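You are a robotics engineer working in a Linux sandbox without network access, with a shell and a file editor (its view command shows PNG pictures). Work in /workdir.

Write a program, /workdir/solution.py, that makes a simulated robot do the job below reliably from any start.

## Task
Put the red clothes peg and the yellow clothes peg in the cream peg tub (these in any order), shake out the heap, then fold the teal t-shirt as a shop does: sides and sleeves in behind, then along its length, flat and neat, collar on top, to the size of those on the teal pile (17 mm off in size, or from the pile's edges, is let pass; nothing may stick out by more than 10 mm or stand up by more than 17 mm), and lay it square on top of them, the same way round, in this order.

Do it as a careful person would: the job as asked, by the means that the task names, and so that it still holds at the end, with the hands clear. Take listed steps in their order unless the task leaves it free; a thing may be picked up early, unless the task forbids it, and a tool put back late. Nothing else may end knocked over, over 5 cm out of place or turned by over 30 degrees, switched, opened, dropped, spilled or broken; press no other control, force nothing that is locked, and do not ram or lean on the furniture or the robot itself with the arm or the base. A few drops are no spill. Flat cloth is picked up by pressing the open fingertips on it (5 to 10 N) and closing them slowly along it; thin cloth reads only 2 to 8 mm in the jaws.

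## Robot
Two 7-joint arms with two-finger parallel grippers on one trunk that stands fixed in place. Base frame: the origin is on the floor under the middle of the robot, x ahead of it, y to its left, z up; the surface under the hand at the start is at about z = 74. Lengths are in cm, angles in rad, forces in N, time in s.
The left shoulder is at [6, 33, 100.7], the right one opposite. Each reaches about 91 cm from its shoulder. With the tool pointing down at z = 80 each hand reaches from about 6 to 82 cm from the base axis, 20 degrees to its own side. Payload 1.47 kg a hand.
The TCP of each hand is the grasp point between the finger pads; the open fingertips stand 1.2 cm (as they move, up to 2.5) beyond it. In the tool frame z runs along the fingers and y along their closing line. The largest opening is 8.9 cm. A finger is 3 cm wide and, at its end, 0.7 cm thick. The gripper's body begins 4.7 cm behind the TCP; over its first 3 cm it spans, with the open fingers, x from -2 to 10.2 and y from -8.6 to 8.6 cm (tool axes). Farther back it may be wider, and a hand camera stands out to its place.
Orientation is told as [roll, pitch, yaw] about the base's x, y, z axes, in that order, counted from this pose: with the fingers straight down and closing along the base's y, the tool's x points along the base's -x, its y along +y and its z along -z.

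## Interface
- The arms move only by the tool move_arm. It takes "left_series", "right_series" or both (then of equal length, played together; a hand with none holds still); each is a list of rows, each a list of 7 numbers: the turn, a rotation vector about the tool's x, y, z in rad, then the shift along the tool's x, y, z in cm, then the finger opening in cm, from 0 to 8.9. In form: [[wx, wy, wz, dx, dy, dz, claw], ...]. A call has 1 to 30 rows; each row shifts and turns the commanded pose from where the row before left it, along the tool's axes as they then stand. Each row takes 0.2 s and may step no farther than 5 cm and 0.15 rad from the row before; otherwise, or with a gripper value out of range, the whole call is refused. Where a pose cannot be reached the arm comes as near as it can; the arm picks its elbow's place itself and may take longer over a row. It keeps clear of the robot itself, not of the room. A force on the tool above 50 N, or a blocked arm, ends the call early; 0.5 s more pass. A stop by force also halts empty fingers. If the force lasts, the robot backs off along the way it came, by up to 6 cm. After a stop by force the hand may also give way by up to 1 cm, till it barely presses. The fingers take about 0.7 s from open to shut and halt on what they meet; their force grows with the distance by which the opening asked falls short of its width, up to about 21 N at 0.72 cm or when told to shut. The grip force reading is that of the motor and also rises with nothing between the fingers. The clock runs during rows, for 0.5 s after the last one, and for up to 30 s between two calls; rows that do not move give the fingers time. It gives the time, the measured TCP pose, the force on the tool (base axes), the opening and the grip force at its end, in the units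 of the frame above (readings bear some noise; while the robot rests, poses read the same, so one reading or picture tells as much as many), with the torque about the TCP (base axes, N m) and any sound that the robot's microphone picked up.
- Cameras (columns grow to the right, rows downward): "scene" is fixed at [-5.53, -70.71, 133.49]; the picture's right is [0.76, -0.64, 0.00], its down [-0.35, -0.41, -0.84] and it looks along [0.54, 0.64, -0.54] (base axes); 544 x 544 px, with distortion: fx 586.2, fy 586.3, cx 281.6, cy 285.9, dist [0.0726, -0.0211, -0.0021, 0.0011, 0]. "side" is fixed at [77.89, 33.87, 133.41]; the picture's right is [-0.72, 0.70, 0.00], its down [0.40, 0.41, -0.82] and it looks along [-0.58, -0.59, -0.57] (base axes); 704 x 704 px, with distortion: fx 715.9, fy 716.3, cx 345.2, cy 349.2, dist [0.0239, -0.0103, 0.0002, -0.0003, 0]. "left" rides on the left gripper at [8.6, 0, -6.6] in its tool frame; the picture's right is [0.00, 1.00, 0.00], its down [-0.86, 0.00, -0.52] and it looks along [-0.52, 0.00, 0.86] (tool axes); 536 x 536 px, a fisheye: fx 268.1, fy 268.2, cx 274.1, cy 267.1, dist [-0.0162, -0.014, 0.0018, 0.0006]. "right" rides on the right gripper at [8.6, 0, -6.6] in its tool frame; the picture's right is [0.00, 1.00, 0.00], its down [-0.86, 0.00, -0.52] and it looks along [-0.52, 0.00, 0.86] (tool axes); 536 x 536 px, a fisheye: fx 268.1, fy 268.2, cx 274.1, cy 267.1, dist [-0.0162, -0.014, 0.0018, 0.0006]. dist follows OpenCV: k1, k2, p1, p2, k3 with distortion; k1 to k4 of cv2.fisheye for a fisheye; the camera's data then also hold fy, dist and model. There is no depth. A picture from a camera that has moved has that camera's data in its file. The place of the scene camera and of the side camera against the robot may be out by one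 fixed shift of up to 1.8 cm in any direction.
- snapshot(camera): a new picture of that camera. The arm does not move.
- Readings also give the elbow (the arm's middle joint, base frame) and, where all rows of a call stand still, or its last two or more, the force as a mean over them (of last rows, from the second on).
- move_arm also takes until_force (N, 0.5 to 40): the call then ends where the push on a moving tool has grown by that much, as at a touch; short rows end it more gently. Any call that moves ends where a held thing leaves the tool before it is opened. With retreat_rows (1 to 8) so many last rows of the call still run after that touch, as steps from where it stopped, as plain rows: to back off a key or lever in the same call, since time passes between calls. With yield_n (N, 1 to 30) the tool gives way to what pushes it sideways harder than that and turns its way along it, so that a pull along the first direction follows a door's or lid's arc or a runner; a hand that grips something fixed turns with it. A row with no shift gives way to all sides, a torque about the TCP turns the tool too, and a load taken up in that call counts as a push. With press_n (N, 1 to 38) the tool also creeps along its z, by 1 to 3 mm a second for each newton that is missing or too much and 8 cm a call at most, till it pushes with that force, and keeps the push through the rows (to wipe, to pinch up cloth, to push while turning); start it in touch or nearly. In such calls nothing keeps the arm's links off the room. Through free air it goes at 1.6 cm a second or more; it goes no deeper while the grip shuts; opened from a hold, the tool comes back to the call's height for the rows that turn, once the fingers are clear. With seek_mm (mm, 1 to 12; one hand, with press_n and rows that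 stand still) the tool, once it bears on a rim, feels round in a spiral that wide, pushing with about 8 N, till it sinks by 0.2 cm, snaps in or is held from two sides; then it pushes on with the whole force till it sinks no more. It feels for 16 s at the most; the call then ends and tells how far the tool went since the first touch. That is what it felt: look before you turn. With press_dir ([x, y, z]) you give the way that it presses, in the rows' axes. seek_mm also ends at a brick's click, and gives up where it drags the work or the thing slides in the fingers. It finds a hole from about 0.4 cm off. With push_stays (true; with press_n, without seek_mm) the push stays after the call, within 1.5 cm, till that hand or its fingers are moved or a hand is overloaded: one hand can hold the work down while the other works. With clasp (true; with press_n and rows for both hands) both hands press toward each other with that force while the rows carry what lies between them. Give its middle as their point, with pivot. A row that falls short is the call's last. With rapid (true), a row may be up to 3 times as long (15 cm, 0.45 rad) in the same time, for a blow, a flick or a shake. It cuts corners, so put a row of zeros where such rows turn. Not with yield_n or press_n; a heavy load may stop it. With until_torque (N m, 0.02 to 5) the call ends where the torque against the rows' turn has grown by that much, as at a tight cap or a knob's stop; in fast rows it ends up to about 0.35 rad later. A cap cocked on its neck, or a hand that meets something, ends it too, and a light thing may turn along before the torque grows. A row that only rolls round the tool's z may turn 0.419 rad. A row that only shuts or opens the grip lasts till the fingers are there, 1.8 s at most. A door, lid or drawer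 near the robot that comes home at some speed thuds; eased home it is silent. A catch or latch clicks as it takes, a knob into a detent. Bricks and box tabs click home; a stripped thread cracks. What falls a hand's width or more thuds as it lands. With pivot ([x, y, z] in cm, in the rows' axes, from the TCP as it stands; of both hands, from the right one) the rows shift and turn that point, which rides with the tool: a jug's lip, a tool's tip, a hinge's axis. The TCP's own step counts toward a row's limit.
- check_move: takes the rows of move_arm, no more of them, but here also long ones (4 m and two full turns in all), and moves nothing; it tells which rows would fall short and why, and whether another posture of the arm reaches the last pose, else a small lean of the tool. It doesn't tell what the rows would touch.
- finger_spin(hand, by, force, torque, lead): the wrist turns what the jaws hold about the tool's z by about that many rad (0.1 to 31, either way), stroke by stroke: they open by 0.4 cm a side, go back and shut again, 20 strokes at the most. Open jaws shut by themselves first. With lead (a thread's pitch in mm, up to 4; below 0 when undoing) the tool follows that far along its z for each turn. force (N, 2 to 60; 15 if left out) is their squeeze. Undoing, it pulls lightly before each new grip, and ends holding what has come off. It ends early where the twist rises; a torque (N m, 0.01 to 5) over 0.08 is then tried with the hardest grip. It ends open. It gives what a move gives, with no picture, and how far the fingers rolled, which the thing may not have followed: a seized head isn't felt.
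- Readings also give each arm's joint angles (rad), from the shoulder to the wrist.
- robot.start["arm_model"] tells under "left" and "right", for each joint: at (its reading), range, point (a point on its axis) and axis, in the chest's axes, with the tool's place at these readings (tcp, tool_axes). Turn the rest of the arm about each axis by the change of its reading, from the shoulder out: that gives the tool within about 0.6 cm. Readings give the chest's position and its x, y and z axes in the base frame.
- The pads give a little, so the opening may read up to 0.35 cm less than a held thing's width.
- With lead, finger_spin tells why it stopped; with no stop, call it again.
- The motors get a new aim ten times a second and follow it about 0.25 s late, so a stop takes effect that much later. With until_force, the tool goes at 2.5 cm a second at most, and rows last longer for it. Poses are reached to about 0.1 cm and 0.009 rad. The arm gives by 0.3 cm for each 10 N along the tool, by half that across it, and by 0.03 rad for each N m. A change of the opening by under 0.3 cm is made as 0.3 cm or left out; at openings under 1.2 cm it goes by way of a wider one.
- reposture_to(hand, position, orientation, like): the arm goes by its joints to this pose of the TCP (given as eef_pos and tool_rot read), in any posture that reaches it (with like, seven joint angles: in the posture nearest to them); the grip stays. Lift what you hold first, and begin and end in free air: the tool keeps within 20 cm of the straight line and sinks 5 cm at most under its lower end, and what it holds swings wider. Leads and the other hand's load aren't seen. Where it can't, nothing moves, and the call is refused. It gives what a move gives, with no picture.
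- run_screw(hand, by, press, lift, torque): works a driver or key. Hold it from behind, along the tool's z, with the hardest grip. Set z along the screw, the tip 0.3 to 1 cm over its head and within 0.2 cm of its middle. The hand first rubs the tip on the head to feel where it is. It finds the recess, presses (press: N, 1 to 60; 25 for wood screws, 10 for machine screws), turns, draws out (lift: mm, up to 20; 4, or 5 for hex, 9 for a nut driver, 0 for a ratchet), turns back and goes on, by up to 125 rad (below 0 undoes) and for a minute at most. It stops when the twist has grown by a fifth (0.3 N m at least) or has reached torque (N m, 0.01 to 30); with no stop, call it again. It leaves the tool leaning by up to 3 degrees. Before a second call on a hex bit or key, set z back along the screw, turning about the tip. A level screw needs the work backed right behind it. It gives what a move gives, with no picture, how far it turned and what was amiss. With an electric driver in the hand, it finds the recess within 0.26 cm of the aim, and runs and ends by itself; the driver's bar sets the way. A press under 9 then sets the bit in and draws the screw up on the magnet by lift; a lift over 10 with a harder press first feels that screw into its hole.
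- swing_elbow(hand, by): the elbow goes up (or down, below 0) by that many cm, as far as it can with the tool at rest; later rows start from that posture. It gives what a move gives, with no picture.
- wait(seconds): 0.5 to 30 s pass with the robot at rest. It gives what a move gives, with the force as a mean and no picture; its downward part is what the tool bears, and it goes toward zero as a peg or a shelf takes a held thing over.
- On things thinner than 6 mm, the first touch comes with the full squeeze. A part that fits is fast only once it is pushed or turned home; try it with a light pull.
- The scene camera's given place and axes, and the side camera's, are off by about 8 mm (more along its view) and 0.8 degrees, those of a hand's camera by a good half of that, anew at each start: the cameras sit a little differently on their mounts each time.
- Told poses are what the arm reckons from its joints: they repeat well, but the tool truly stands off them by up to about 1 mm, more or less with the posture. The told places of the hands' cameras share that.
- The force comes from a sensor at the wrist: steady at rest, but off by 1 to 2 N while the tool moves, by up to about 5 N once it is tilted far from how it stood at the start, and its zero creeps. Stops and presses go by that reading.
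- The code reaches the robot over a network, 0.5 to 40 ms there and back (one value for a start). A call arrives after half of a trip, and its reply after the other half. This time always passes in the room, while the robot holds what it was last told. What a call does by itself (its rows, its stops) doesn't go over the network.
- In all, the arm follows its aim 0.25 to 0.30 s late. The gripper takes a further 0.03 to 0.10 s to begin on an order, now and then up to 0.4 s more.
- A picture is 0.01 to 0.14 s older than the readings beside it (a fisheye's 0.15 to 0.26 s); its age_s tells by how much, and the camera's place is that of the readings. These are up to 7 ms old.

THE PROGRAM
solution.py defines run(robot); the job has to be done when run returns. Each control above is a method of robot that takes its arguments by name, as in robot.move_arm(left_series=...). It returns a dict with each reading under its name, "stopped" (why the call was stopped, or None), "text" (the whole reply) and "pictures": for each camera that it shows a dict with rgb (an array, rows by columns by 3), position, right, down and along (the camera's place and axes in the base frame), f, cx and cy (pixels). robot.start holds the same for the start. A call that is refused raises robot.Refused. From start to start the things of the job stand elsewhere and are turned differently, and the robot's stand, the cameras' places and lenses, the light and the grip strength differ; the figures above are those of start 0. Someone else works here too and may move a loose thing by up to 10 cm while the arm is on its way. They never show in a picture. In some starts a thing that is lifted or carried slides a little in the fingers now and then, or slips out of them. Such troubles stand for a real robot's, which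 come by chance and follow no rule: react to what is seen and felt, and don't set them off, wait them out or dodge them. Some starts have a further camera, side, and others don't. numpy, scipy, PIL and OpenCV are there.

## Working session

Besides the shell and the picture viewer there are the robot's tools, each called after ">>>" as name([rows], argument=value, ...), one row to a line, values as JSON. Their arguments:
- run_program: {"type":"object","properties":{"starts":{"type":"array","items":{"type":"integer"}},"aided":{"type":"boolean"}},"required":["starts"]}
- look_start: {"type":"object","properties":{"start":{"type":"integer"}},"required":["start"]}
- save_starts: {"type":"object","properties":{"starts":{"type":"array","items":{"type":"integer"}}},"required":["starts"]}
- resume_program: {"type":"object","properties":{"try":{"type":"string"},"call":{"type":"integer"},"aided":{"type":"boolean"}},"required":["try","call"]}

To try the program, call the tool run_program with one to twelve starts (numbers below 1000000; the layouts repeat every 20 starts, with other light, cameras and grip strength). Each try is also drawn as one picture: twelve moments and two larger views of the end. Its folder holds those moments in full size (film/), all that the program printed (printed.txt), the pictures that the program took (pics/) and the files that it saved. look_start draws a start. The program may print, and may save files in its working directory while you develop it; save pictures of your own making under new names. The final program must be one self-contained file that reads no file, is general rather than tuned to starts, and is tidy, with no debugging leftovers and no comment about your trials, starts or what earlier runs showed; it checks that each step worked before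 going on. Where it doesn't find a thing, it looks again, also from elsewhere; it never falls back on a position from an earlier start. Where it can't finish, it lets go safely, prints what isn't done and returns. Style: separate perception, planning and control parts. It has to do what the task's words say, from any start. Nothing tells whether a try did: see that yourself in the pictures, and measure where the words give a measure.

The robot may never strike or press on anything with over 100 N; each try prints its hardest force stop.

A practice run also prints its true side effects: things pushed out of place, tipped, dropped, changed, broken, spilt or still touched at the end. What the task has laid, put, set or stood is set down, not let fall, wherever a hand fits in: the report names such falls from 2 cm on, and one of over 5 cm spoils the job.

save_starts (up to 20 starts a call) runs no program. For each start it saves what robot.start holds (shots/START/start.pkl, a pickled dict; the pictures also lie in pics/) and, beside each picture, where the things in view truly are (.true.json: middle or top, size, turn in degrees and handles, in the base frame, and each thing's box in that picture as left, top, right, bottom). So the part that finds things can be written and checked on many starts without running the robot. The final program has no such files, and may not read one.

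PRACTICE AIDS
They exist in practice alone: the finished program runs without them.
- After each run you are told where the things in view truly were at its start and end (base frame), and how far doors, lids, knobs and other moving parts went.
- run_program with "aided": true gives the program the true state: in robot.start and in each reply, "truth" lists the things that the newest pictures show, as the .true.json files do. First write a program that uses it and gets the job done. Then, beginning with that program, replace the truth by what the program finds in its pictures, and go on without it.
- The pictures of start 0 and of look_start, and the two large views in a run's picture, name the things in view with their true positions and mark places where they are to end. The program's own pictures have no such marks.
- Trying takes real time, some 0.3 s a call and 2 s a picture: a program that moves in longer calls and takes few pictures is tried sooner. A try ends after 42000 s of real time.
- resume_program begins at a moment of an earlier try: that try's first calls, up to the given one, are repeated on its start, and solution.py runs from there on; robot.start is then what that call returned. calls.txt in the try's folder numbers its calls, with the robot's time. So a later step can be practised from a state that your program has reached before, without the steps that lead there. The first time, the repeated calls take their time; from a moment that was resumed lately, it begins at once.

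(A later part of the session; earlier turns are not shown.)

```bash
cd /workdir && cat src/p5_plans.py
```

```text
# ---------------------------------------------------------------------------
# Planning: where to pinch the shirt, and how to hold it
# ---------------------------------------------------------------------------

# The fingers meet `at`; the outer one comes in along `sweep` (zero: both close in); the camera is best on side `camera`.
Pinch = namedtuple("Pinch", "at sweep camera opening floor", defaults=(3.2, TABLE))
Fold = namedtuple("Fold", "pinch landing height lean")

HEM_AT = 67.5
SHOULDER_GRIP = 11.5
HEM_SHORT = 0.0
PACKET_GRIP = 6.6


class Workspace:
    """The free table between the board and the washing tub; the shirt is laid along the first axis of `lane`."""

    def __init__(self, board, basin):
        self.board = board
        self.basin = cv2.convexHull(basin.astype(np.float32)) if len(basin) else None
        rightmost = board.world(BOARD_CORNERS)[:, 1].max() + 25.5
        for slant in np.arange(0, -0.3, -0.01):
            self.lane = Place(np.array([25.0, max(-2.0 + 12 * slant, rightmost)]) - 25.0 * towards(slant), slant)
            corner, side = (self.from_basin(self.lane.world([along, HALF_WIDTH])) for along in (HEM_AT - 1.7, 48))
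            if corner > 6.3 and side > 2.0:
                break

    def from_basin(self, point):
        return np.inf if self.basin is None else -cv2.pointPolygonTest(self.basin, tuple(map(float, point)), True)

    def can_pinch(self, point):
        off_board = (np.abs(self.board.local(point)) - BOARD_HALF).max() > 2.5
        return 25 < point[0] < 72 and point[1] < 38 and off_board and self.from_basin(point) > 3.0

    def pinch_poses(self, pinches, turns=dict.fromkeys(HANDS, 0.0)):
        """The open hands just above the cloth, their cameras clear and their wrists free to go on by `turns`."""
        sides = (1, -1) if distance(pinches[LEFT].at, pinches[RIGHT].at) > 18 else (1,)

        def merit(hand, at, camera):
            yaw = yaw_for(hand, at, camera)
            later = yaw_margin(hand, self.lane.world([30, 0]), yaw + turns[hand])
            clear = min(self.from_basin(at + camera * out) for out in (4, 7, 10)) > 1.0
            return min(yaw_margin(hand, at, yaw), later, 0.15), clear

        poses = {}
        for hand, pinch in pinches.items():
            camera = max((side * pinch.camera for side in sides), key=lambda camera: merit(hand, pinch.at, camera))
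            poses[hand] = Pose.of(pinch.at - pinch.sweep * pinch.opening / 2, pinch.floor + 0.55,
                                  yaw_for(hand, pinch.at, camera), opening=pinch.opening)
        return poses

    def plan_hold(self, pinches, lane):
        """Pinch poses for a two-handed hold that is to stand across a lane, and that hold."""
        line = pinches[LEFT].at - pinches[RIGHT].at
        turns = {hand: wrapped(heading(SIDE[hand] * line) - heading(pinch.camera)) - line_turn(pinches) + lane.angle
                 for hand, pinch in pinches.items()}
        starts = self.pinch_poses(pinches, turns)
        return starts, Hold(lane, float(np.linalg.norm(line)), {hand: starts[hand].yaw + turns[hand] for hand in HANDS})


def line_turn(points):
    """How far the line from the right hand's point to the left hand's is turned from lying straight across."""
    return wrapped(heading(points[LEFT].at - points[RIGHT].at) - PI / 2)


class Hold(namedtuple("Hold", "lane span yaws")):
    """Two hands on the cloth, side by side across a lane: how far apart they are, and their yaws."""

    def pose(self, hand, along, z):
        return Pose.of(self.lane.world([along, SIDE[hand] * self.span / 2]), z, self.yaws[hand])

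    def route(self, *points):
        return {hand: [self.pose(hand, *point) for point in points] for hand in HANDS}

    def lift_route(self, starts, along, z):
        """From the pinches up to a point of the lane, turning about the middle between the hands."""
        middle = (np.mean([pose.at for pose in starts.values()], 0) + self.lane.world([along, 0])) / 2
        back = (line_turn(starts) - self.lane.angle) / 2
        halfway = Hold(Place(middle, self.lane.angle + back), self.span, {hand: yaw + back for hand, yaw in self.yaws.items()})
        return {hand: [starts[hand].moved(up=5), halfway.pose(hand, 0, (TABLE + z) / 2), self.pose(hand, along, z)]
                for hand in HANDS}


def side_by_side(first, second):
    """Two pinches, the one farther left for the left hand."""
    return dict(zip(HANDS, sorted((first, second), key=lambda pinch: -pinch.at[1])))


def end_pinches(seen, workspace, other_pair):
    """Pinches on the two farthest tips of crumpled cloth; with `other_pair`, on its third corner and the tip nearer to that."""
    outline = np.array([point for point in seen.outline[::3] if workspace.can_pinch(point)])
    if len(outline) < 10:
        raise Unfinished("the shirt lies out of reach")
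    apart = np.linalg.norm(outline[:, None] - outline, axis=-1)
    tips = outline[list(np.unravel_index(apart.argmax(), apart.shape))]
    if other_pair:
        corner = outline[np.abs((outline - tips[0]) @ left_of(unit(tips[1] - tips[0]))).argmax()]
        pairs = [pair for pair in ((corner, tips[0]), (corner, tips[1])) if distance(*pair) > 18]
        tips = min(pairs, key=lambda pair: distance(*pair), default=tips)
    return side_by_side(*[Pinch(tip - 1.2 * seen.outward(tip), np.zeros(2), seen.outward(tip)) for tip in tips])


def edge_pinches(seen, shirt, at_hem):
    """Pinches on the hem's corners or on the shoulders: first the one left of the shirt's axis, then the other."""
    pinches = []
    for side in (1, -1):
        across = side * (HALF_WIDTH - 1.7 if at_hem else SHOULDER_GRIP)
        hem, top = seen.extent(shirt, 0, across - 0.8, across + 0.8)
        along, inward = (hem + 2.2, shirt.along) if at_hem else (top - 1.9, -shirt.along)
        pinches.append(Pinch(shirt.world([along, across]), inward, side * shirt.across, 3.4))
    return pinches


def for_face_down(pinches, face_up):
    """Shares out an edge's pinches so that the shirt comes down on its face when laid with its hem away from the robot."""
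    return dict(zip(HANDS if face_up else HANDS[::-1], pinches))


def plan_edge_hold(seen, lying, workspace):
    """The edge to take the shirt by next ("shoulders", "hem", or "turn" if the hands would have to cross) and the pinches."""
    edges = [name for name, free in (("shoulders", lying.top_free), ("hem", lying.hem_free)) if free]
    options = [(name, edge_pinches(seen, lying.place, name == "hem")) for name in edges]
    options = [(name, pinches) for name, pinches in options if all(workspace.can_pinch(pinch.at) for pinch in pinches)]
    for name, pinches in options:
        if abs(line_turn(for_face_down(pinches, lying.face_up))) < 1.85:
            return name, for_face_down(pinches, lying.face_up)
    if not options:
        return None, None
    name, pinches = options[-1]
    return "turn" if name == "hem" else name, side_by_side(*pinches)


def ready_to_fold(lying, workspace):
    if lying is None or lying.face_up or not (lying.hem_free and lying.top_free):
        return False
    lane = workspace.lane
    return distance(lying.place.origin, lane.world([HEM_AT, 0])) < 3.5 and abs(wrapped(lying.place.angle - lane.angle - PI)) < 0.15


def side_fold(seen, shirt, side, crease, second):
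    """Folds for the hem's corner and the sleeve that turn one side in over a crease `crease` off the shirt's axis."""
    inward, edge = -side * shirt.across, int(side > 0)
    outline = shirt.local(seen.outline)
    sleeve = outline[(outline[:, 0] > 28) & (outline[:, 0] < 37)]
    tip = sleeve[np.argmax(side * sleeve[:, 1])]
    corner_across = seen.extent(shirt, 1, 2, 4)[edge] - side * 1.7
    corner = (seen.extent(shirt, 0, corner_across - 0.8, corner_across + 0.8)[0] + 1.7, corner_across)
    far, near = (RIGHT, LEFT) if side > 0 else (LEFT, RIGHT)
    grips = {far: (corner, crease - 0.3, 1.1, 0.2), near: (tip - (0, side * 2.2), crease, 1.2 + 0.5 * second, 0.6)}
    folds = {}
    for hand, (point, line, height, lean) in grips.items():
        pinch = Pinch(shirt.world(point), inward, -shirt.along, 3.0)
        folds[hand] = Fold(pinch, pinch.at + inward * (2 * (side * point[1] - line) - 0.6), height, lean)
    return folds


def length_fold(seen, shirt):
    """Folds for both hands that bring the narrowed shirt's hem over to its collar."""
    middle = seen.extent(shirt, 1, 3, 10).mean()
    collar = np.mean([seen.extent(shirt, 0, across - 0.6, across + 0.6)[1] for across in (-5.3, 5.3)])
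    hem = np.mean([seen.extent(shirt, 0, middle + across - 1, middle + across + 1)[0] for across in (-6.5, 6.5)])
    chest_middle = seen.extent(shirt, 1, 24, 36).mean()
    folds = {}
    for hand in HANDS:
        across = -SIDE[hand] * 6.5
        pinch = Pinch(shirt.world([hem + 2.0, middle + across]), shirt.along, -SIDE[hand] * shirt.across)
        folds[hand] = Fold(pinch, shirt.world([collar - 2.0 - HEM_SHORT, chest_middle + across]), 2.4, 0.4)
    return folds


def packet_frame(seen, shirt):
    """The folded shirt's frame: from the middle of its crease toward its collar."""
    crease, collar = seen.extent(shirt, 0, -6, 6)
    near, far = ([along, seen.extent(shirt, 1, along - 2, along + 2).mean()] for along in (crease + 4, collar - 7))
    return Place(shirt.world([crease, near[1]]), shirt.angle + heading(np.subtract(far, near)))


def packet_pinches(packet):
    return {hand: Pinch(packet.world([2.8, -SIDE[hand] * PACKET_GRIP]), packet.along, -SIDE[hand] * packet.across,
                        5.0, TABLE + 0.4) for hand in HANDS}


# The way of the fingertips over the pile: along it from its middle, above its top, lean forward, left hand's lean to the right.
STACKING = ((13, 23, 0.5, 0.55), (13, 18.8, 0.55, 0.55), (3, 12.7, 0.5, 0.45), (-6.5, 4, 0.45, 0.25), (-9.5, 1.4, 0.4, 0.15))
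LEAVING = ((-9.5, 1.5, 0.4, 2.5), (-9.5, 1.7, 0.4, 5), (-9.5, 1.8, 0.4, 5), (-9.5, 4, 0.35, 5), (-9, 8, 0.25, 5), (-8, 12, 0.15, 5))


def over_pile(hand, hold, along, above, forward, sideways):
    lean = hold.lane.along * forward - SIDE[hand] * hold.lane.across * (sideways if hand == LEFT else 0.1)
    return within_reach(hand, hold.pose(hand, along, PILE_TOP + above).but(lean=lean))


def stacking_route(hold):
    """Sets the hanging packet's collar on the pile's far edge and lays the rest down toward the robot."""
    return {hand: [over_pile(hand, hold, *step) for step in STACKING] for hand in HANDS}


def leaving_path(hold):
    """Opens with the upper fingers at rest, so that the lower ones slip out from under the crease, and rises."""
    return {hand: [over_pile(hand, hold, along, above, forward, 0.15).but(opening=opening).by_finger(hold.lane.along)
                   for along, above, forward, opening in LEAVING] for hand in HANDS}


def board_shift(board, pile, packet):
    """The shift of the board that brings the pile within reach of both hands; a steeper slant would turn the board."""
    wanted = (np.array([46.0, -41.0]) - pile.origin) @ np.array([board.along, board.across]).T
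    room = board.local(packet.points)[:, 1].min() - BOARD_HALF[1] - 1.5
    across = max(min(wanted[1], room), 0.0)
    return board.along * np.clip(wanted[0], -0.2 * across, 0.2 * across) + board.across * across


def push_route(board, shift):
    """The right hand's way down beside the board, along with it on two spread fingers, and up again."""
    way = board.across * np.sign(shift @ board.across)
    contact = board.origin - way * (BOARD_HALF[1] + 1.3)
    touching = Pose.of(contact, TABLE + 0.25 - WIDE_SHORTER, yaw_for(RIGHT, contact, -way), opening=WIDE)
    end = touching.moved(shift)
    return ([touching.moved(-2.2 * way, 16), touching.moved(-2.2 * way)], [touching, end],
            [end.moved(-way), end.moved(-2 * way, 16)])
```

```bash
cd /workdir && cat src/p6_control.py
```

```text
# ---------------------------------------------------------------------------
# Control
# ---------------------------------------------------------------------------

MOST_ROWS = 30
BRISK, STEADY, GENTLE = 34.0, 19.0, 11.0


class Arms:
    """Moves the hands, and keeps the poses that they were last told."""

    def __init__(self, robot):
        self.robot, self.reading = robot, robot.start
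        self.aim = {}
        for hand in HANDS:
            roll = SIDE[hand] * self.reading[hand + "_joint angles"][6]
            self.aim[hand] = self.measured(hand, azimuth(hand, self.reading[hand + "_eef_pos"]) + PI + roll, self.gap(hand))

    def measured(self, hand, near_yaw, opening):
        axes = Rotation.from_euler("xyz", self.reading[hand + "_tool_rot"]).as_matrix() @ POINTING_DOWN
        return Pose.of_tool(np.array(self.reading[hand + "_eef_pos"], float), axes, near_yaw, opening)

    def gap(self, hand):
        return self.reading[hand + "_finger_gap"]

    def holding(self):
        return [hand for hand in HANDS if self.aim[hand].opening == 0 and self.gap(hand) > 0.08]

    def play(self, paths, **options):
        """Plays one pose a row; tells whether the hands got to the end."""
        scale = 3 if options.get("rapid") else 1
        paths = in_short_steps({hand: [self.aim[hand], *path] for hand, path in paths.items()}, 4.9 * scale, 0.145 * scale)
        for first in range(0, len(next(iter(paths.values()))), MOST_ROWS):
            parts = {hand: [self.aim[hand], *path[first:first + MOST_ROWS]] for hand, path in paths.items()}
            self.reading = self.robot.move_arm(**{hand + "_series": rows_along(part) for hand, part in parts.items()}, **options)
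            if not all([self._note_end(hand, part, "press_n" in options) for hand, part in parts.items()]):
                return False
        return True

    def _note_end(self, hand, path, pressed):
        end = path[-1]
        now = self.measured(hand, end.yaw, end.opening)
        off = np.abs(np.subtract(now, end))
        if self.reading["stopped"] or off[:2 if pressed else 3].max() > 1.2 or off[3:6].max() > 0.08:
            nearest = min(path, key=lambda pose: distance(pose[:3], now[:3]))
            self.aim[hand] = self.measured(hand, nearest.yaw, end.opening)
            return False
        if pressed:
            end = end.but(z=now.z - 0.3)
        elif distance(path[-2][:3], end[:3]) < 1.6:
            end = end.but(at=now.at, z=now.z)
        self.aim[hand] = end
        return True

    def glide(self, goals, speed=BRISK):
        """Goes smoothly to a pose, or through a list of poses, for each hand named."""
        routes = {hand: [goal] if isinstance(goal, Pose) else goal for hand, goal in goals.items()}
        routes = {hand: [self.aim[hand]] + [within_reach(hand, pose) for pose in route] for hand, route in routes.items()}
        return self.play(eased(routes, speed), rapid=True)

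    def reach(self, goals, speed=BRISK):
        if not self.glide(goals, speed):
            raise Mishap("a hand did not get to its place")

    def check_grip(self, hands, arrived=True):
        if not arrived or set(hands) - set(self.holding()):
            raise Mishap("the grip was lost or the way was blocked")

    def carry(self, goals, speed=STEADY):
        self.check_grip(goals, self.glide(goals, speed))

    def lower_to_touch(self, hand, z, force):
        start = self.aim[hand]
        self.play({hand: straight(start, start.but(z=z), int((start.z - z) / 0.35) + 1)}, until_force=force)

    def set_opening(self, hands, opening):
        self.play({hand: [self.aim[hand].but(opening=opening)] for hand in hands})

    def pinch(self, starts, pinches):
        """Presses the open fingertips on the cloth and shuts them along it."""
        self.reach({hand: [pose.moved(7 * pinches[hand].sweep, 8), pose.moved(up=3), pose] for hand, pose in starts.items()})
        paths = {hand: closing_path(self.aim[hand], pinch.sweep) for hand, pinch in pinches.items()}
        self.check_grip(pinches, self.play(paths, press_n=6))

    def stroke(self, way, heights, length):
        self.play({hand: stroke_path(hand, self.aim[hand], way, height, length) for hand, height in heights.items()}, rapid=True)

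    def let_go(self, hands=HANDS):
        """Opens where the hands are and rises clear."""
        opened = {hand: self.aim[hand].but(opening=max(self.aim[hand].opening, 3.5)) for hand in hands}
        self.play({hand: [pose.moved(up=up) for up in (0.02, 0.04, 1, 4, 8)] for hand, pose in opened.items()})


class Cameras:
    """The hands' cameras, with their mount errors taken out once these are known."""

    def __init__(self, robot, arms):
        self.robot, self.arms = robot, arms
        self.mounts = {hand: np.zeros(6) for hand in HANDS}

    def picture(self, hand):
        return Picture(self.robot.snapshot(camera=hand)["pictures"][hand], self.mounts[hand], self.arms.gap(hand))

    def calibrate(self, hand, shots):
        self.mounts[hand] = calibrate_mount(shots)
```

```bash
cd /workdir && cat src/p7_job.py
```

```text
# ---------------------------------------------------------------------------
# The job
# ---------------------------------------------------------------------------

PEG_SLOTS = {"red": 1.6, "yellow": -1.6}
PEG_TRIES, SPREAD_TRIES, FOLD_TRIES = 5, 14, 4
SURVEY_MIDDLE = {LEFT: np.array([45.0, 0.0, 0.0]), RIGHT: np.array([44.0, -48.0, 0.0])}
SURVEY_VIEWS = (((0, -5, 108), 0.5 * PI, 0), ((8, 0, 116), PI, 0), ((2, 5, 108), PI, 0.5), ((0, 7, 111), 1.45 * PI, 0))
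CREASE = 9.8


class Job:
    """The steps of the job. Each looks at its result, and raises Mishap or Unfinished if that is not right."""

    def __init__(self, robot):
        self.arms = Arms(robot)
        self.cameras = Cameras(robot, self.arms)
        self.board = self.board_home = self.workspace = None

    # Looking

    def survey(self, first_shots):
        """Calibrates both hand cameras from several sides and finds the board."""
        shots = {hand: [first_shots[hand]] for hand in HANDS}
        for offset, yaw, lean in SURVEY_VIEWS:
            self.arms.glide({hand: Pose.of_camera(SURVEY_MIDDLE[hand] + offset, yaw, lean * AHEAD) for hand in HANDS})
            for hand in HANDS:
                shots[hand].append(self.cameras.picture(hand).data)
        for hand in HANDS:
            self.cameras.calibrate(hand, shots[hand])
        self.look_at_board()
        self.board_home = self.board

    def rise_to(self, goals):
        self.arms.glide({hand: [self.arms.aim[hand].but(z=max(self.arms.aim[hand].z, 88)), goal] for hand, goal in goals.items()})

    def views_of_board(self):
        """Pictures of the board and what is on it: from above, then from other places."""
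        middle = np.array([*(self.board.origin if self.board else SURVEY_MIDDLE[RIGHT][:2]), 0])
        for offset, yaw in (((6, 0, 112), PI), ((8, 10, 120), PI), ((0, -6, 114), 0.6 * PI)):
            self.rise_to({LEFT: Pose.of((42, 18), 109.5, PI, opening=WIDE), RIGHT: Pose.of_camera(middle + offset, yaw)})
            yield self.cameras.picture(RIGHT)

    def search(self, name, find):
        for picture in self.views_of_board():
            found = find(picture)
            if found is not None:
                return found, picture
        raise Unfinished(f"the {name} was not found")

    def look_at_board(self):
        self.board, picture = self.search("board", find_board)
        return picture

    def look_at_pile(self):
        return find_pile(self.look_at_board(), self.board) or self.search("pile", lambda picture: find_pile(picture, self.board))[0]

    def look_at_shirt(self):
        y = self.workspace.lane.world([45, 0])[1] if self.workspace else 0.0
        for x, z in ((45, 109.5), (40, 120)):
            self.rise_to({hand: Pose.of((x, y + SIDE[hand] * 13), z, PI, opening=WIDE) for hand in HANDS})
            pictures = [self.cameras.picture(hand) for hand in HANDS]
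            self.workspace = Workspace(self.board, find_basin(pictures[0]))
            with suppress(Mishap):
                return Silhouette(pictures, self.board)
        raise Unfinished("the shirt was not found")

    # The pegs

    def put_peg_away(self, colour):
        for tries_left in range(PEG_TRIES, -1, -1):
            tub, picture = self.search("peg tub", find_tub)
            if peg_in_tub(picture, tub, colour):
                return
            if not tries_left:
                raise Unfinished(f"the {colour} peg is not in the tub")
            peg = find_peg(picture, colour) or self.search(f"{colour} peg", lambda picture: find_peg(picture, colour))[0]
            try:
                self.pick_peg(peg, colour)
                self.set_peg_down(PEG_SLOTS[colour])
            except Mishap:
                self.drop_nothing()

    def pick_peg(self, peg, colour):
        def over(place):
            return Pose.of(place.origin, 85.5, PI + wrapped(place.angle, PI), opening=3.6)

        floor = BOARD_TOP if (np.abs(self.board.local(peg.origin)) < BOARD_HALF).all() else TABLE
        self.arms.reach({RIGHT: over(peg)})
        close_up = find_peg(self.cameras.picture(RIGHT), colour, floor)
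        if close_up is None or distance(close_up.origin, peg.origin) > 3:
            raise Mishap("the peg has been moved")
        self.arms.reach({RIGHT: [over(close_up).but(z=82), over(close_up).but(z=floor + 2.6)]}, STEADY)
        self.arms.lower_to_touch(RIGHT, floor + 0.23, 6)
        self.arms.set_opening([RIGHT], 0)
        self.arms.carry({RIGHT: self.arms.aim[RIGHT].but(z=82.5)})

    def set_peg_down(self, slot):
        tub = find_tub(self.cameras.picture(RIGHT))
        for place in ((-6, 0), (-10, -5)):
            if tub is None:
                self.arms.carry({RIGHT: Pose.of(self.board.world((0, 10)) + place, 88, PI)})
                tub = find_tub(self.cameras.picture(RIGHT))
        if tub is None:
            raise Mishap("the peg tub is not in view")
        tub = Place(tub.origin, wrapped(tub.angle, PI / 2))
        above = Pose.of(tub.world([0, slot]), BOARD_TOP + TUB_HEIGHT + 1.6, PI + tub.angle)
        self.arms.carry({RIGHT: above})
        self.arms.carry({RIGHT: above.but(z=BOARD_TOP + 2.2)}, GENTLE)
        self.arms.lower_to_touch(RIGHT, BOARD_TOP + 0.2, 3)
        self.arms.set_opening([RIGHT], 2.4)
        self.arms.glide({RIGHT: self.arms.aim[RIGHT].but(z=86)}, STEADY)

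    def drop_nothing(self):
        """After a mishap with a peg: sets it down if it is still held, and lets go."""
        if self.arms.holding():
            self.arms.lower_to_touch(RIGHT, TABLE + 0.2, 3)
            self.arms.let_go([RIGHT])

    # Spreading the shirt out

    def spread_out(self):
        """Takes the shirt up and lays it out until it lies flat on its face, hem far; gives its outline and frame."""
        edge, shakes = None, 0
        for _ in range(SPREAD_TRIES):
            seen = self.look_at_shirt()
            lying = seen.lying()
            if edge == "shoulders" and ready_to_fold(lying, self.workspace):
                return seen, lying.place
            try:
                edge, pinches = plan_edge_hold(seen, lying, self.workspace) if lying else (None, None)
                if edge is None:
                    depth = box_around(seen.outline)[2]
                    self.shake_out(end_pinches(seen, self.workspace, shakes % 3 == 2 or (shakes % 3 == 1 and depth > 21)))
                    shakes += 1
                else:
                    shakes = 0
                    {"shoulders": self.lay_by_shoulders, "hem": self.lay_by_hem, "turn": self.turn_round}[edge](pinches)
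            except Mishap:
                edge, shakes = None, 0
                self.put_down()
        raise Unfinished("the shirt would not lie flat")

    def take_up(self, pinches, lane, along, z, widest=np.inf):
        starts, hold = self.workspace.plan_hold(pinches, lane)
        self.arms.pinch(starts, pinches)
        hold = hold._replace(span=min(hold.span, widest))
        self.arms.carry(hold.lift_route(self.arms.aim, along, z))
        return hold

    def lay_down(self, hold, route, way):
        self.arms.carry(hold.route(*route))
        self.arms.stroke(way * hold.lane.along, dict.fromkeys(HANDS, 0.8), 3)

    def shake_out(self, pinches):
        """Shakes the shirt while it hangs slack, draws it taut, and lays it down toward the robot."""
        hold = self.take_up(pinches, self.workspace.lane, 42, 113, widest=30)
        hold = hold._replace(span=max(hold.span, 26))
        self.arms.check_grip(HANDS, self.arms.play(hold.route(*[(45, 124), (45, 124), (41, 113), (41, 113)] * 3), rapid=True))
        taut, rows = hold._replace(span=46), int((46 - hold.span) / 0.7) + 1
        self.arms.play({hand: straight(self.arms.aim[hand], taut.pose(hand, 41, 113), rows) for hand in HANDS}, until_force=3)
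        self.arms.check_grip(HANDS)
        hold = hold._replace(span=distance(self.arms.aim[LEFT].at, self.arms.aim[RIGHT].at) - 1.0)
        self.arms.carry(hold.route((43, 113), (60, 113), (62, 107), (45, 87.5), (28, 75.6)), 21)
        self.arms.let_go()

    def lay_by_hem(self, pinches):
        hold = self.take_up(pinches, self.workspace.lane, 16, 118.6)
        self.lay_down(hold, [(18, 115.6), (30, 108.6), (63, 76.6), (66.5, 74.9)], 1)

    def lay_by_shoulders(self, pinches):
        hold = self.take_up(pinches, self.workspace.lane, 73.5, 116)
        self.lay_down(hold, [(72, 113), (61, 105), (32.3, 76.6), (28.8, 74.9)], -1)

    def turn_round(self, pinches):
        """For a shirt on its back: puts the hem down turned by a right angle, and lays it out with the hands changed over."""
        crosswise = Place(np.array([47.0, 0.0]), PI / 2)
        self.lay_down(self.take_up(pinches, crosswise, -14, 114), [(-19, 110), (-17, 95), (-2, 76.6), (1, 74.9)], 1)
        seen = self.look_at_shirt()
        shirt = seen.fit(HEM, 0.6, Place(crosswise.world([3.2, 0]), -PI / 2))
        if shirt is None:
            raise Mishap("the hem did not come down flat")
        self.lay_by_hem(for_face_down(edge_pinches(seen, shirt, True), True))

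    def put_down(self):
        """After a mishap: lays what the hands still hold on the table and lets go."""
        aim, lane = self.arms.aim, self.workspace.lane
        lifted = [hand for hand in self.arms.holding() if aim[hand].z > 95]
        if len(lifted) == 1:
            hand, = lifted
            other, = set(HANDS) - {hand}
            self.rise_to({other: Pose.of((35, SIDE[other] * 42), 112, PI, opening=WIDE)})
            self.arms.glide({hand: Pose.of(lane.world([62, -SIDE[hand] * 4]), 120, PI)}, STEADY)
            self.arms.glide({hand: Pose.of(lane.world([28, SIDE[hand] * 10]), 76, PI)}, STEADY)
        elif lifted:
            hold = Hold(lane, min(distance(aim[LEFT].at, aim[RIGHT].at), 30), {hand: aim[hand].yaw for hand in HANDS})
            self.arms.glide(hold.route((55, 105), (30, 77)), STEADY)
        self.arms.let_go()

    # Folding and stacking

    def fold_over(self, folds, rows):
        pinches = {hand: fold.pinch for hand, fold in folds.items()}
        self.arms.pinch(self.workspace.pinch_poses(pinches), pinches)
        paths = {hand: fold_path(hand, self.arms.aim[hand], fold, rows) for hand, fold in folds.items()}
        self.arms.check_grip(folds, self.arms.play(paths, rapid=True))
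        self.arms.stroke(pinches[LEFT].sweep, {hand: fold.height for hand, fold in folds.items()}, 4)
        return self.look_at_shirt()

    def fold(self, seen, shirt):
        for second, side in enumerate((-1, 1)):
            seen = self.fold_over(side_fold(seen, shirt, side, CREASE, second), 10)
            for band in ((4, 16), (24, 36)):
                if abs(side * seen.extent(shirt, 1, *band)[second] - 9.3) > 2.0:
                    raise Mishap("a side did not fold in straight")
        seen = self.fold_over(length_fold(seen, shirt), 14)
        if np.ptp(seen.extent(shirt, 0, -6, 6)) > 25:
            raise Mishap("the shirt did not fold in half")
        return seen

    def stack(self, seen, shirt):
        pile = self.look_at_pile()
        self.push_board(board_shift(self.board, pile.place, seen))
        pile = self.look_at_pile()
        packet = packet_frame(self.look_at_shirt(), shirt)
        pinches = packet_pinches(packet)
        starts, hold = self.workspace.plan_hold(pinches, pile.place)
        self.arms.pinch(starts, pinches)
        self.arms.carry({hand: [self.arms.aim[hand].moved(packet.along * along, up) for along, up in ((3, 8), (10, 22), (10, 28))]
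                         for hand in HANDS})
        route = stacking_route(hold)
        self.arms.carry({hand: route[hand][0] for hand in HANDS}, 13)
        self.arms.carry({hand: route[hand][1:] for hand in HANDS}, GENTLE)
        self.arms.play(leaving_path(hold))
        self.look_at_pile()

    def push_board(self, shift):
        if abs(shift @ self.board.across) > 1.0:
            down, along, up = push_route(self.board, shift)
            self.arms.glide({RIGHT: down})
            self.arms.glide({RIGHT: along}, 7)
            self.arms.glide({RIGHT: up})

    def put_board_back(self):
        for _ in range(3):
            along, across = self.board.local(self.board_home.origin)
            if abs(across) < 1.5 and abs(along) < 4.0:
                return
            self.push_board(self.board_home.origin - self.board.origin)
            self.look_at_board()
        raise Unfinished("the board is not back in its place")

    def fold_and_stack(self):
        for _ in range(FOLD_TRIES):
            try:
                seen, shirt = self.spread_out()
                self.stack(self.fold(seen, shirt), shirt)
                return
            except Mishap:
                self.put_down()
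            finally:
                self.put_board_back()
        raise Unfinished("the shirt is not folded and on the pile")


def run(robot):
    job = Job(robot)
    try:
        job.survey(robot.start["pictures"])
        for colour in PEG_SLOTS:
            job.put_peg_away(colour)
        job.fold_and_stack()
    except (Unfinished, robot.Refused) as trouble:
        job.arms.let_go()
        print("Not done:", trouble)
```

```bash
cd /workdir; ls dev; cat dev/wrap.py dev/b1.py dev/story.py
```

```text
b1.py
base.py
dry.py
e1.py
e2.py
e3.py
e4.py
e5.py
e6.py
e7.py
e8.py
e9.py
fin.py
lay.py
load.py
mock.py
mounts008.pkl
story.py
t1.py
t2.py
tcal.py
tcal2.py
tmask.py
tpink.py
tthings.py
tvs.py
wrap.py
zoom.py
zs.py


# ======================= development wrapper =======================
import os, sys, time, pickle, traceback
_LOG = open('log.txt', 'w'); _T0 = time.time()
np.set_printoptions(precision=2, suppress=True, linewidth=250)
def log(*a): print(*a, file=_LOG, flush=True)
def start_no(): return int(os.getcwd().split('start')[-1].split('_')[0])
def where():
    names = []; f = sys._getframe(1)
    while f:
        if type(f.f_locals.get('self')).__name__ == 'Job' and not f.f_code.co_name.startswith('<'): names.append(f.f_code.co_name)
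        f = f.f_back
    return [n for n in names[::-1] if n not in ('fold_and_stack', 'rise_to', 'views_of_board', 'search')] or ['-']
class Timeout(BaseException): pass
BUDGET = 9000
class Proxy:
    def __init__(s, r): s.r = r; s.start = r.start; s.Refused = r.Refused; s.n = 0; s.job = None; s.cam = 'side' if 'side' in r.start['pictures'] else 'scene'; s.truth = None
    def move_arm(s, **k):
        if time.time() - _T0 > BUDGET: raise Timeout()
        t0 = time.time(); r = s.r.move_arm(**k); s.n += 1; w = where()
        hs = [h for h in HANDS if h + '_series' in k]
        if 'fold_over' in w and 'press_n' in k: log('   elbows', r['left_elbow'], r['right_elbow'])
        extra = ' | '.join(l for l in r['text'].split('\n') if not l.startswith(('time', 'left_', 'right_', 'chest')) and 'joints allow' not in l and not l.startswith('stopped'))
        log(f"#{s.n} t={r['time']} rt={time.time()-t0:.0f} n={len(k[hs[0]+'_series'])} {'/'.join(w[-2:])}", *[f"{h[0].upper()}{np.round(r[h+'_eef_pos'],1).tolist()} F{r[h+'_ft_force']} g{r[h+'_finger_gap']}" for h in hs],
            *[f'{a}={b}' for a, b in k.items() if 'series' not in a and a != 'rapid'], (r['stopped'] or '')[:90], extra[:250])
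        if s.job and s.job.arms.holding() and any(r[h + '_finger_gap'] > .08 for h in hs) and 'peg' not in ''.join(w) and 'press_n' not in k: s.outside(w[-1])
        return r
    def outside(s, tag):
        r = s.r.snapshot(camera=s.cam); s.n += 1
        cv2.imwrite(f'o{s.n:03d}_{tag}.jpg', r['pictures'][s.cam]['rgb'][..., ::-1])
    def snapshot(s, camera):
        r = s.r.snapshot(camera=camera); s.n += 1; w = where(); s.truth = r.get('truth')
        pickle.dump(dict(r['pictures'][camera], truth=r.get('truth'), mount=s.job.cameras.mounts[camera], gap=s.job.arms.gap(camera), board=s.job.board and tuple(s.job.board), where=w), open(f'v{s.n:03d}_{camera}.pkl', 'wb'))
        t = [t for t in r.get('truth') or [] if t['name'] == 'teal t-shirt']
        log(f'#{s.n} snap {camera}', '/'.join(w[-2:]), {k: t[0][k] for k in ('own_corners', 'neck', 'lies_open', 'top_z') if k in t[0]} if t and camera == RIGHT and 'peg' not in ''.join(w) and 'survey' not in w else '')
        if camera == RIGHT and ('look_at_shirt' in w or 'stack' in w): s.outside('look')
        return r
def _spy(owner, name, show):
    f = getattr(owner, name) if isinstance(owner, type) else owner[name]
    def g(*a, **k):
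        r = f(*a, **k); log('   >', name, show(r, *a)); return r
    if isinstance(owner, type): setattr(owner, name, g)
    else: owner[name] = g
_spy(Silhouette, 'lying', lambda r, s: r and (r.place.origin, round(wrapped(r.place.angle - PI), 3), r[1:]))
_spy(Silhouette, 'fit', lambda r, s, e, *a: ('HEM' if e is HEM else 'TOP', r and round(e.match(s.view, s.field, r), 2)))
_spy(globals(), 'plan_edge_hold', lambda r, *a: (r[0], 'lane', (a[2].lane.world([25, 0]), round(a[2].lane.angle, 2)), r[1] and [p.at for p in r[1].values()]))
_spy(globals(), 'end_pinches', lambda r, *a: (a[2], [p.at for p in r.values()]))
_spy(globals(), 'find_pile', lambda r, *a: r)
_spy(globals(), 'find_board', lambda r, *a: r)
_spy(globals(), 'packet_frame', lambda r, s, sh: (r, 'len', s.extent(r, 0, 4.5, 6), s.extent(r, 0, -6, -4.5), 'w', s.extent(r, 1, 2, 6), s.extent(r, 1, 12, 16)))
_mi = Mishap.__init__
def _mishap(s, *a): log('   !! Mishap', a, where()); _mi(s, *a)
Mishap.__init__ = _mishap
_ji = Job.__init__
def _job(s, robot): _ji(s, robot); robot.job = s
Job.__init__ = _job
_run = run
def variant(n): pass
def main(p): _run(p)
def run(robot):
    variant(start_no())
    try: main(Proxy(robot))
    except Timeout: log('TIMEOUT'); print('dev timeout')
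    except Exception: log(traceback.format_exc()); print('CRASH')
    log('END', round(time.time() - _T0))

ORDER = [0, 1, 2, 6, 15, 17, 3, 8, 10, 13, 16, 18]
def variant(n):
    global SHOULDER_GRIP
    SHOULDER_GRIP = [10.8, 12.5, 14.0][ORDER.index(n) % 3]; log('SHOULDER_GRIP', SHOULDER_GRIP)
def _fold(self, seen, shirt):
    for second, side in enumerate((-1, 1)):
        seen = self.fold_over(side_fold(seen, shirt, side, CREASE, second), 10)
        log('   > side', [seen.extent(shirt, 1, *band) for band in ((2, 8), (10, 20), (24, 30), (32, 38))])
    seen = self.fold_over(length_fold(seen, shirt), 14)
    log('   > length', seen.extent(shirt, 0, -6, 6))
    return seen
Job.fold = _fold
BUDGET = 9000
import sys,re
for d in sys.argv[1:]:
    out=[]
    for l in open(d+'/log.txt'):
        if l.startswith('SHOULDER') or l.startswith('VAR'): out.append(l.strip())
        m=re.match(r'#(\d+) snap right (\S*look_at_shirt)',l)
        if m: out.append('['+m[1]+']')
        if '> fit' in l: out.append(l.split("('")[1][0]+('-' if 'None' in l else l.split(', ')[1].strip(')\n').replace('0.','.')))
        if '> lying' in l and 'None' not in l: out.append('UP' if 'np.True_' in l else 'dn')
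        if '> plan_edge_hold' in l: out.append(l.split('(')[1].split(',')[0].strip("'").upper())
        if '> end_pinches' in l: out.append('ENDS'+('*' if 'True' in l else ''))
        m=re.search(r'shake_out L\[([^\]]*)\] F(\S+ \S+ \S+) g(\S+) R\[([^\]]*)\] F(\S+ \S+ \S+) g(\S+) until',l)
        if m:
            a,b=[[float(v) for v in m[k].split(',')] for k in (1,4)]; out.append(f'span{((a[0]-b[0])**2+(a[1]-b[1])**2)**.5:.0f}/g{m[3]},{m[6]}')
        if '!! Mishap' in l: out.append('!!'+l.split("'")[1][:22]+'@'+l.strip().split("'")[-2])
        if '> side' in l: out.append('side')
        if '> length' in l: out.append('len')
        if l.startswith(('END','TIMEOUT','Traceback')): out.append(l.strip())
    print(d.split('/')[-1],' '.join(out),'\n')
```

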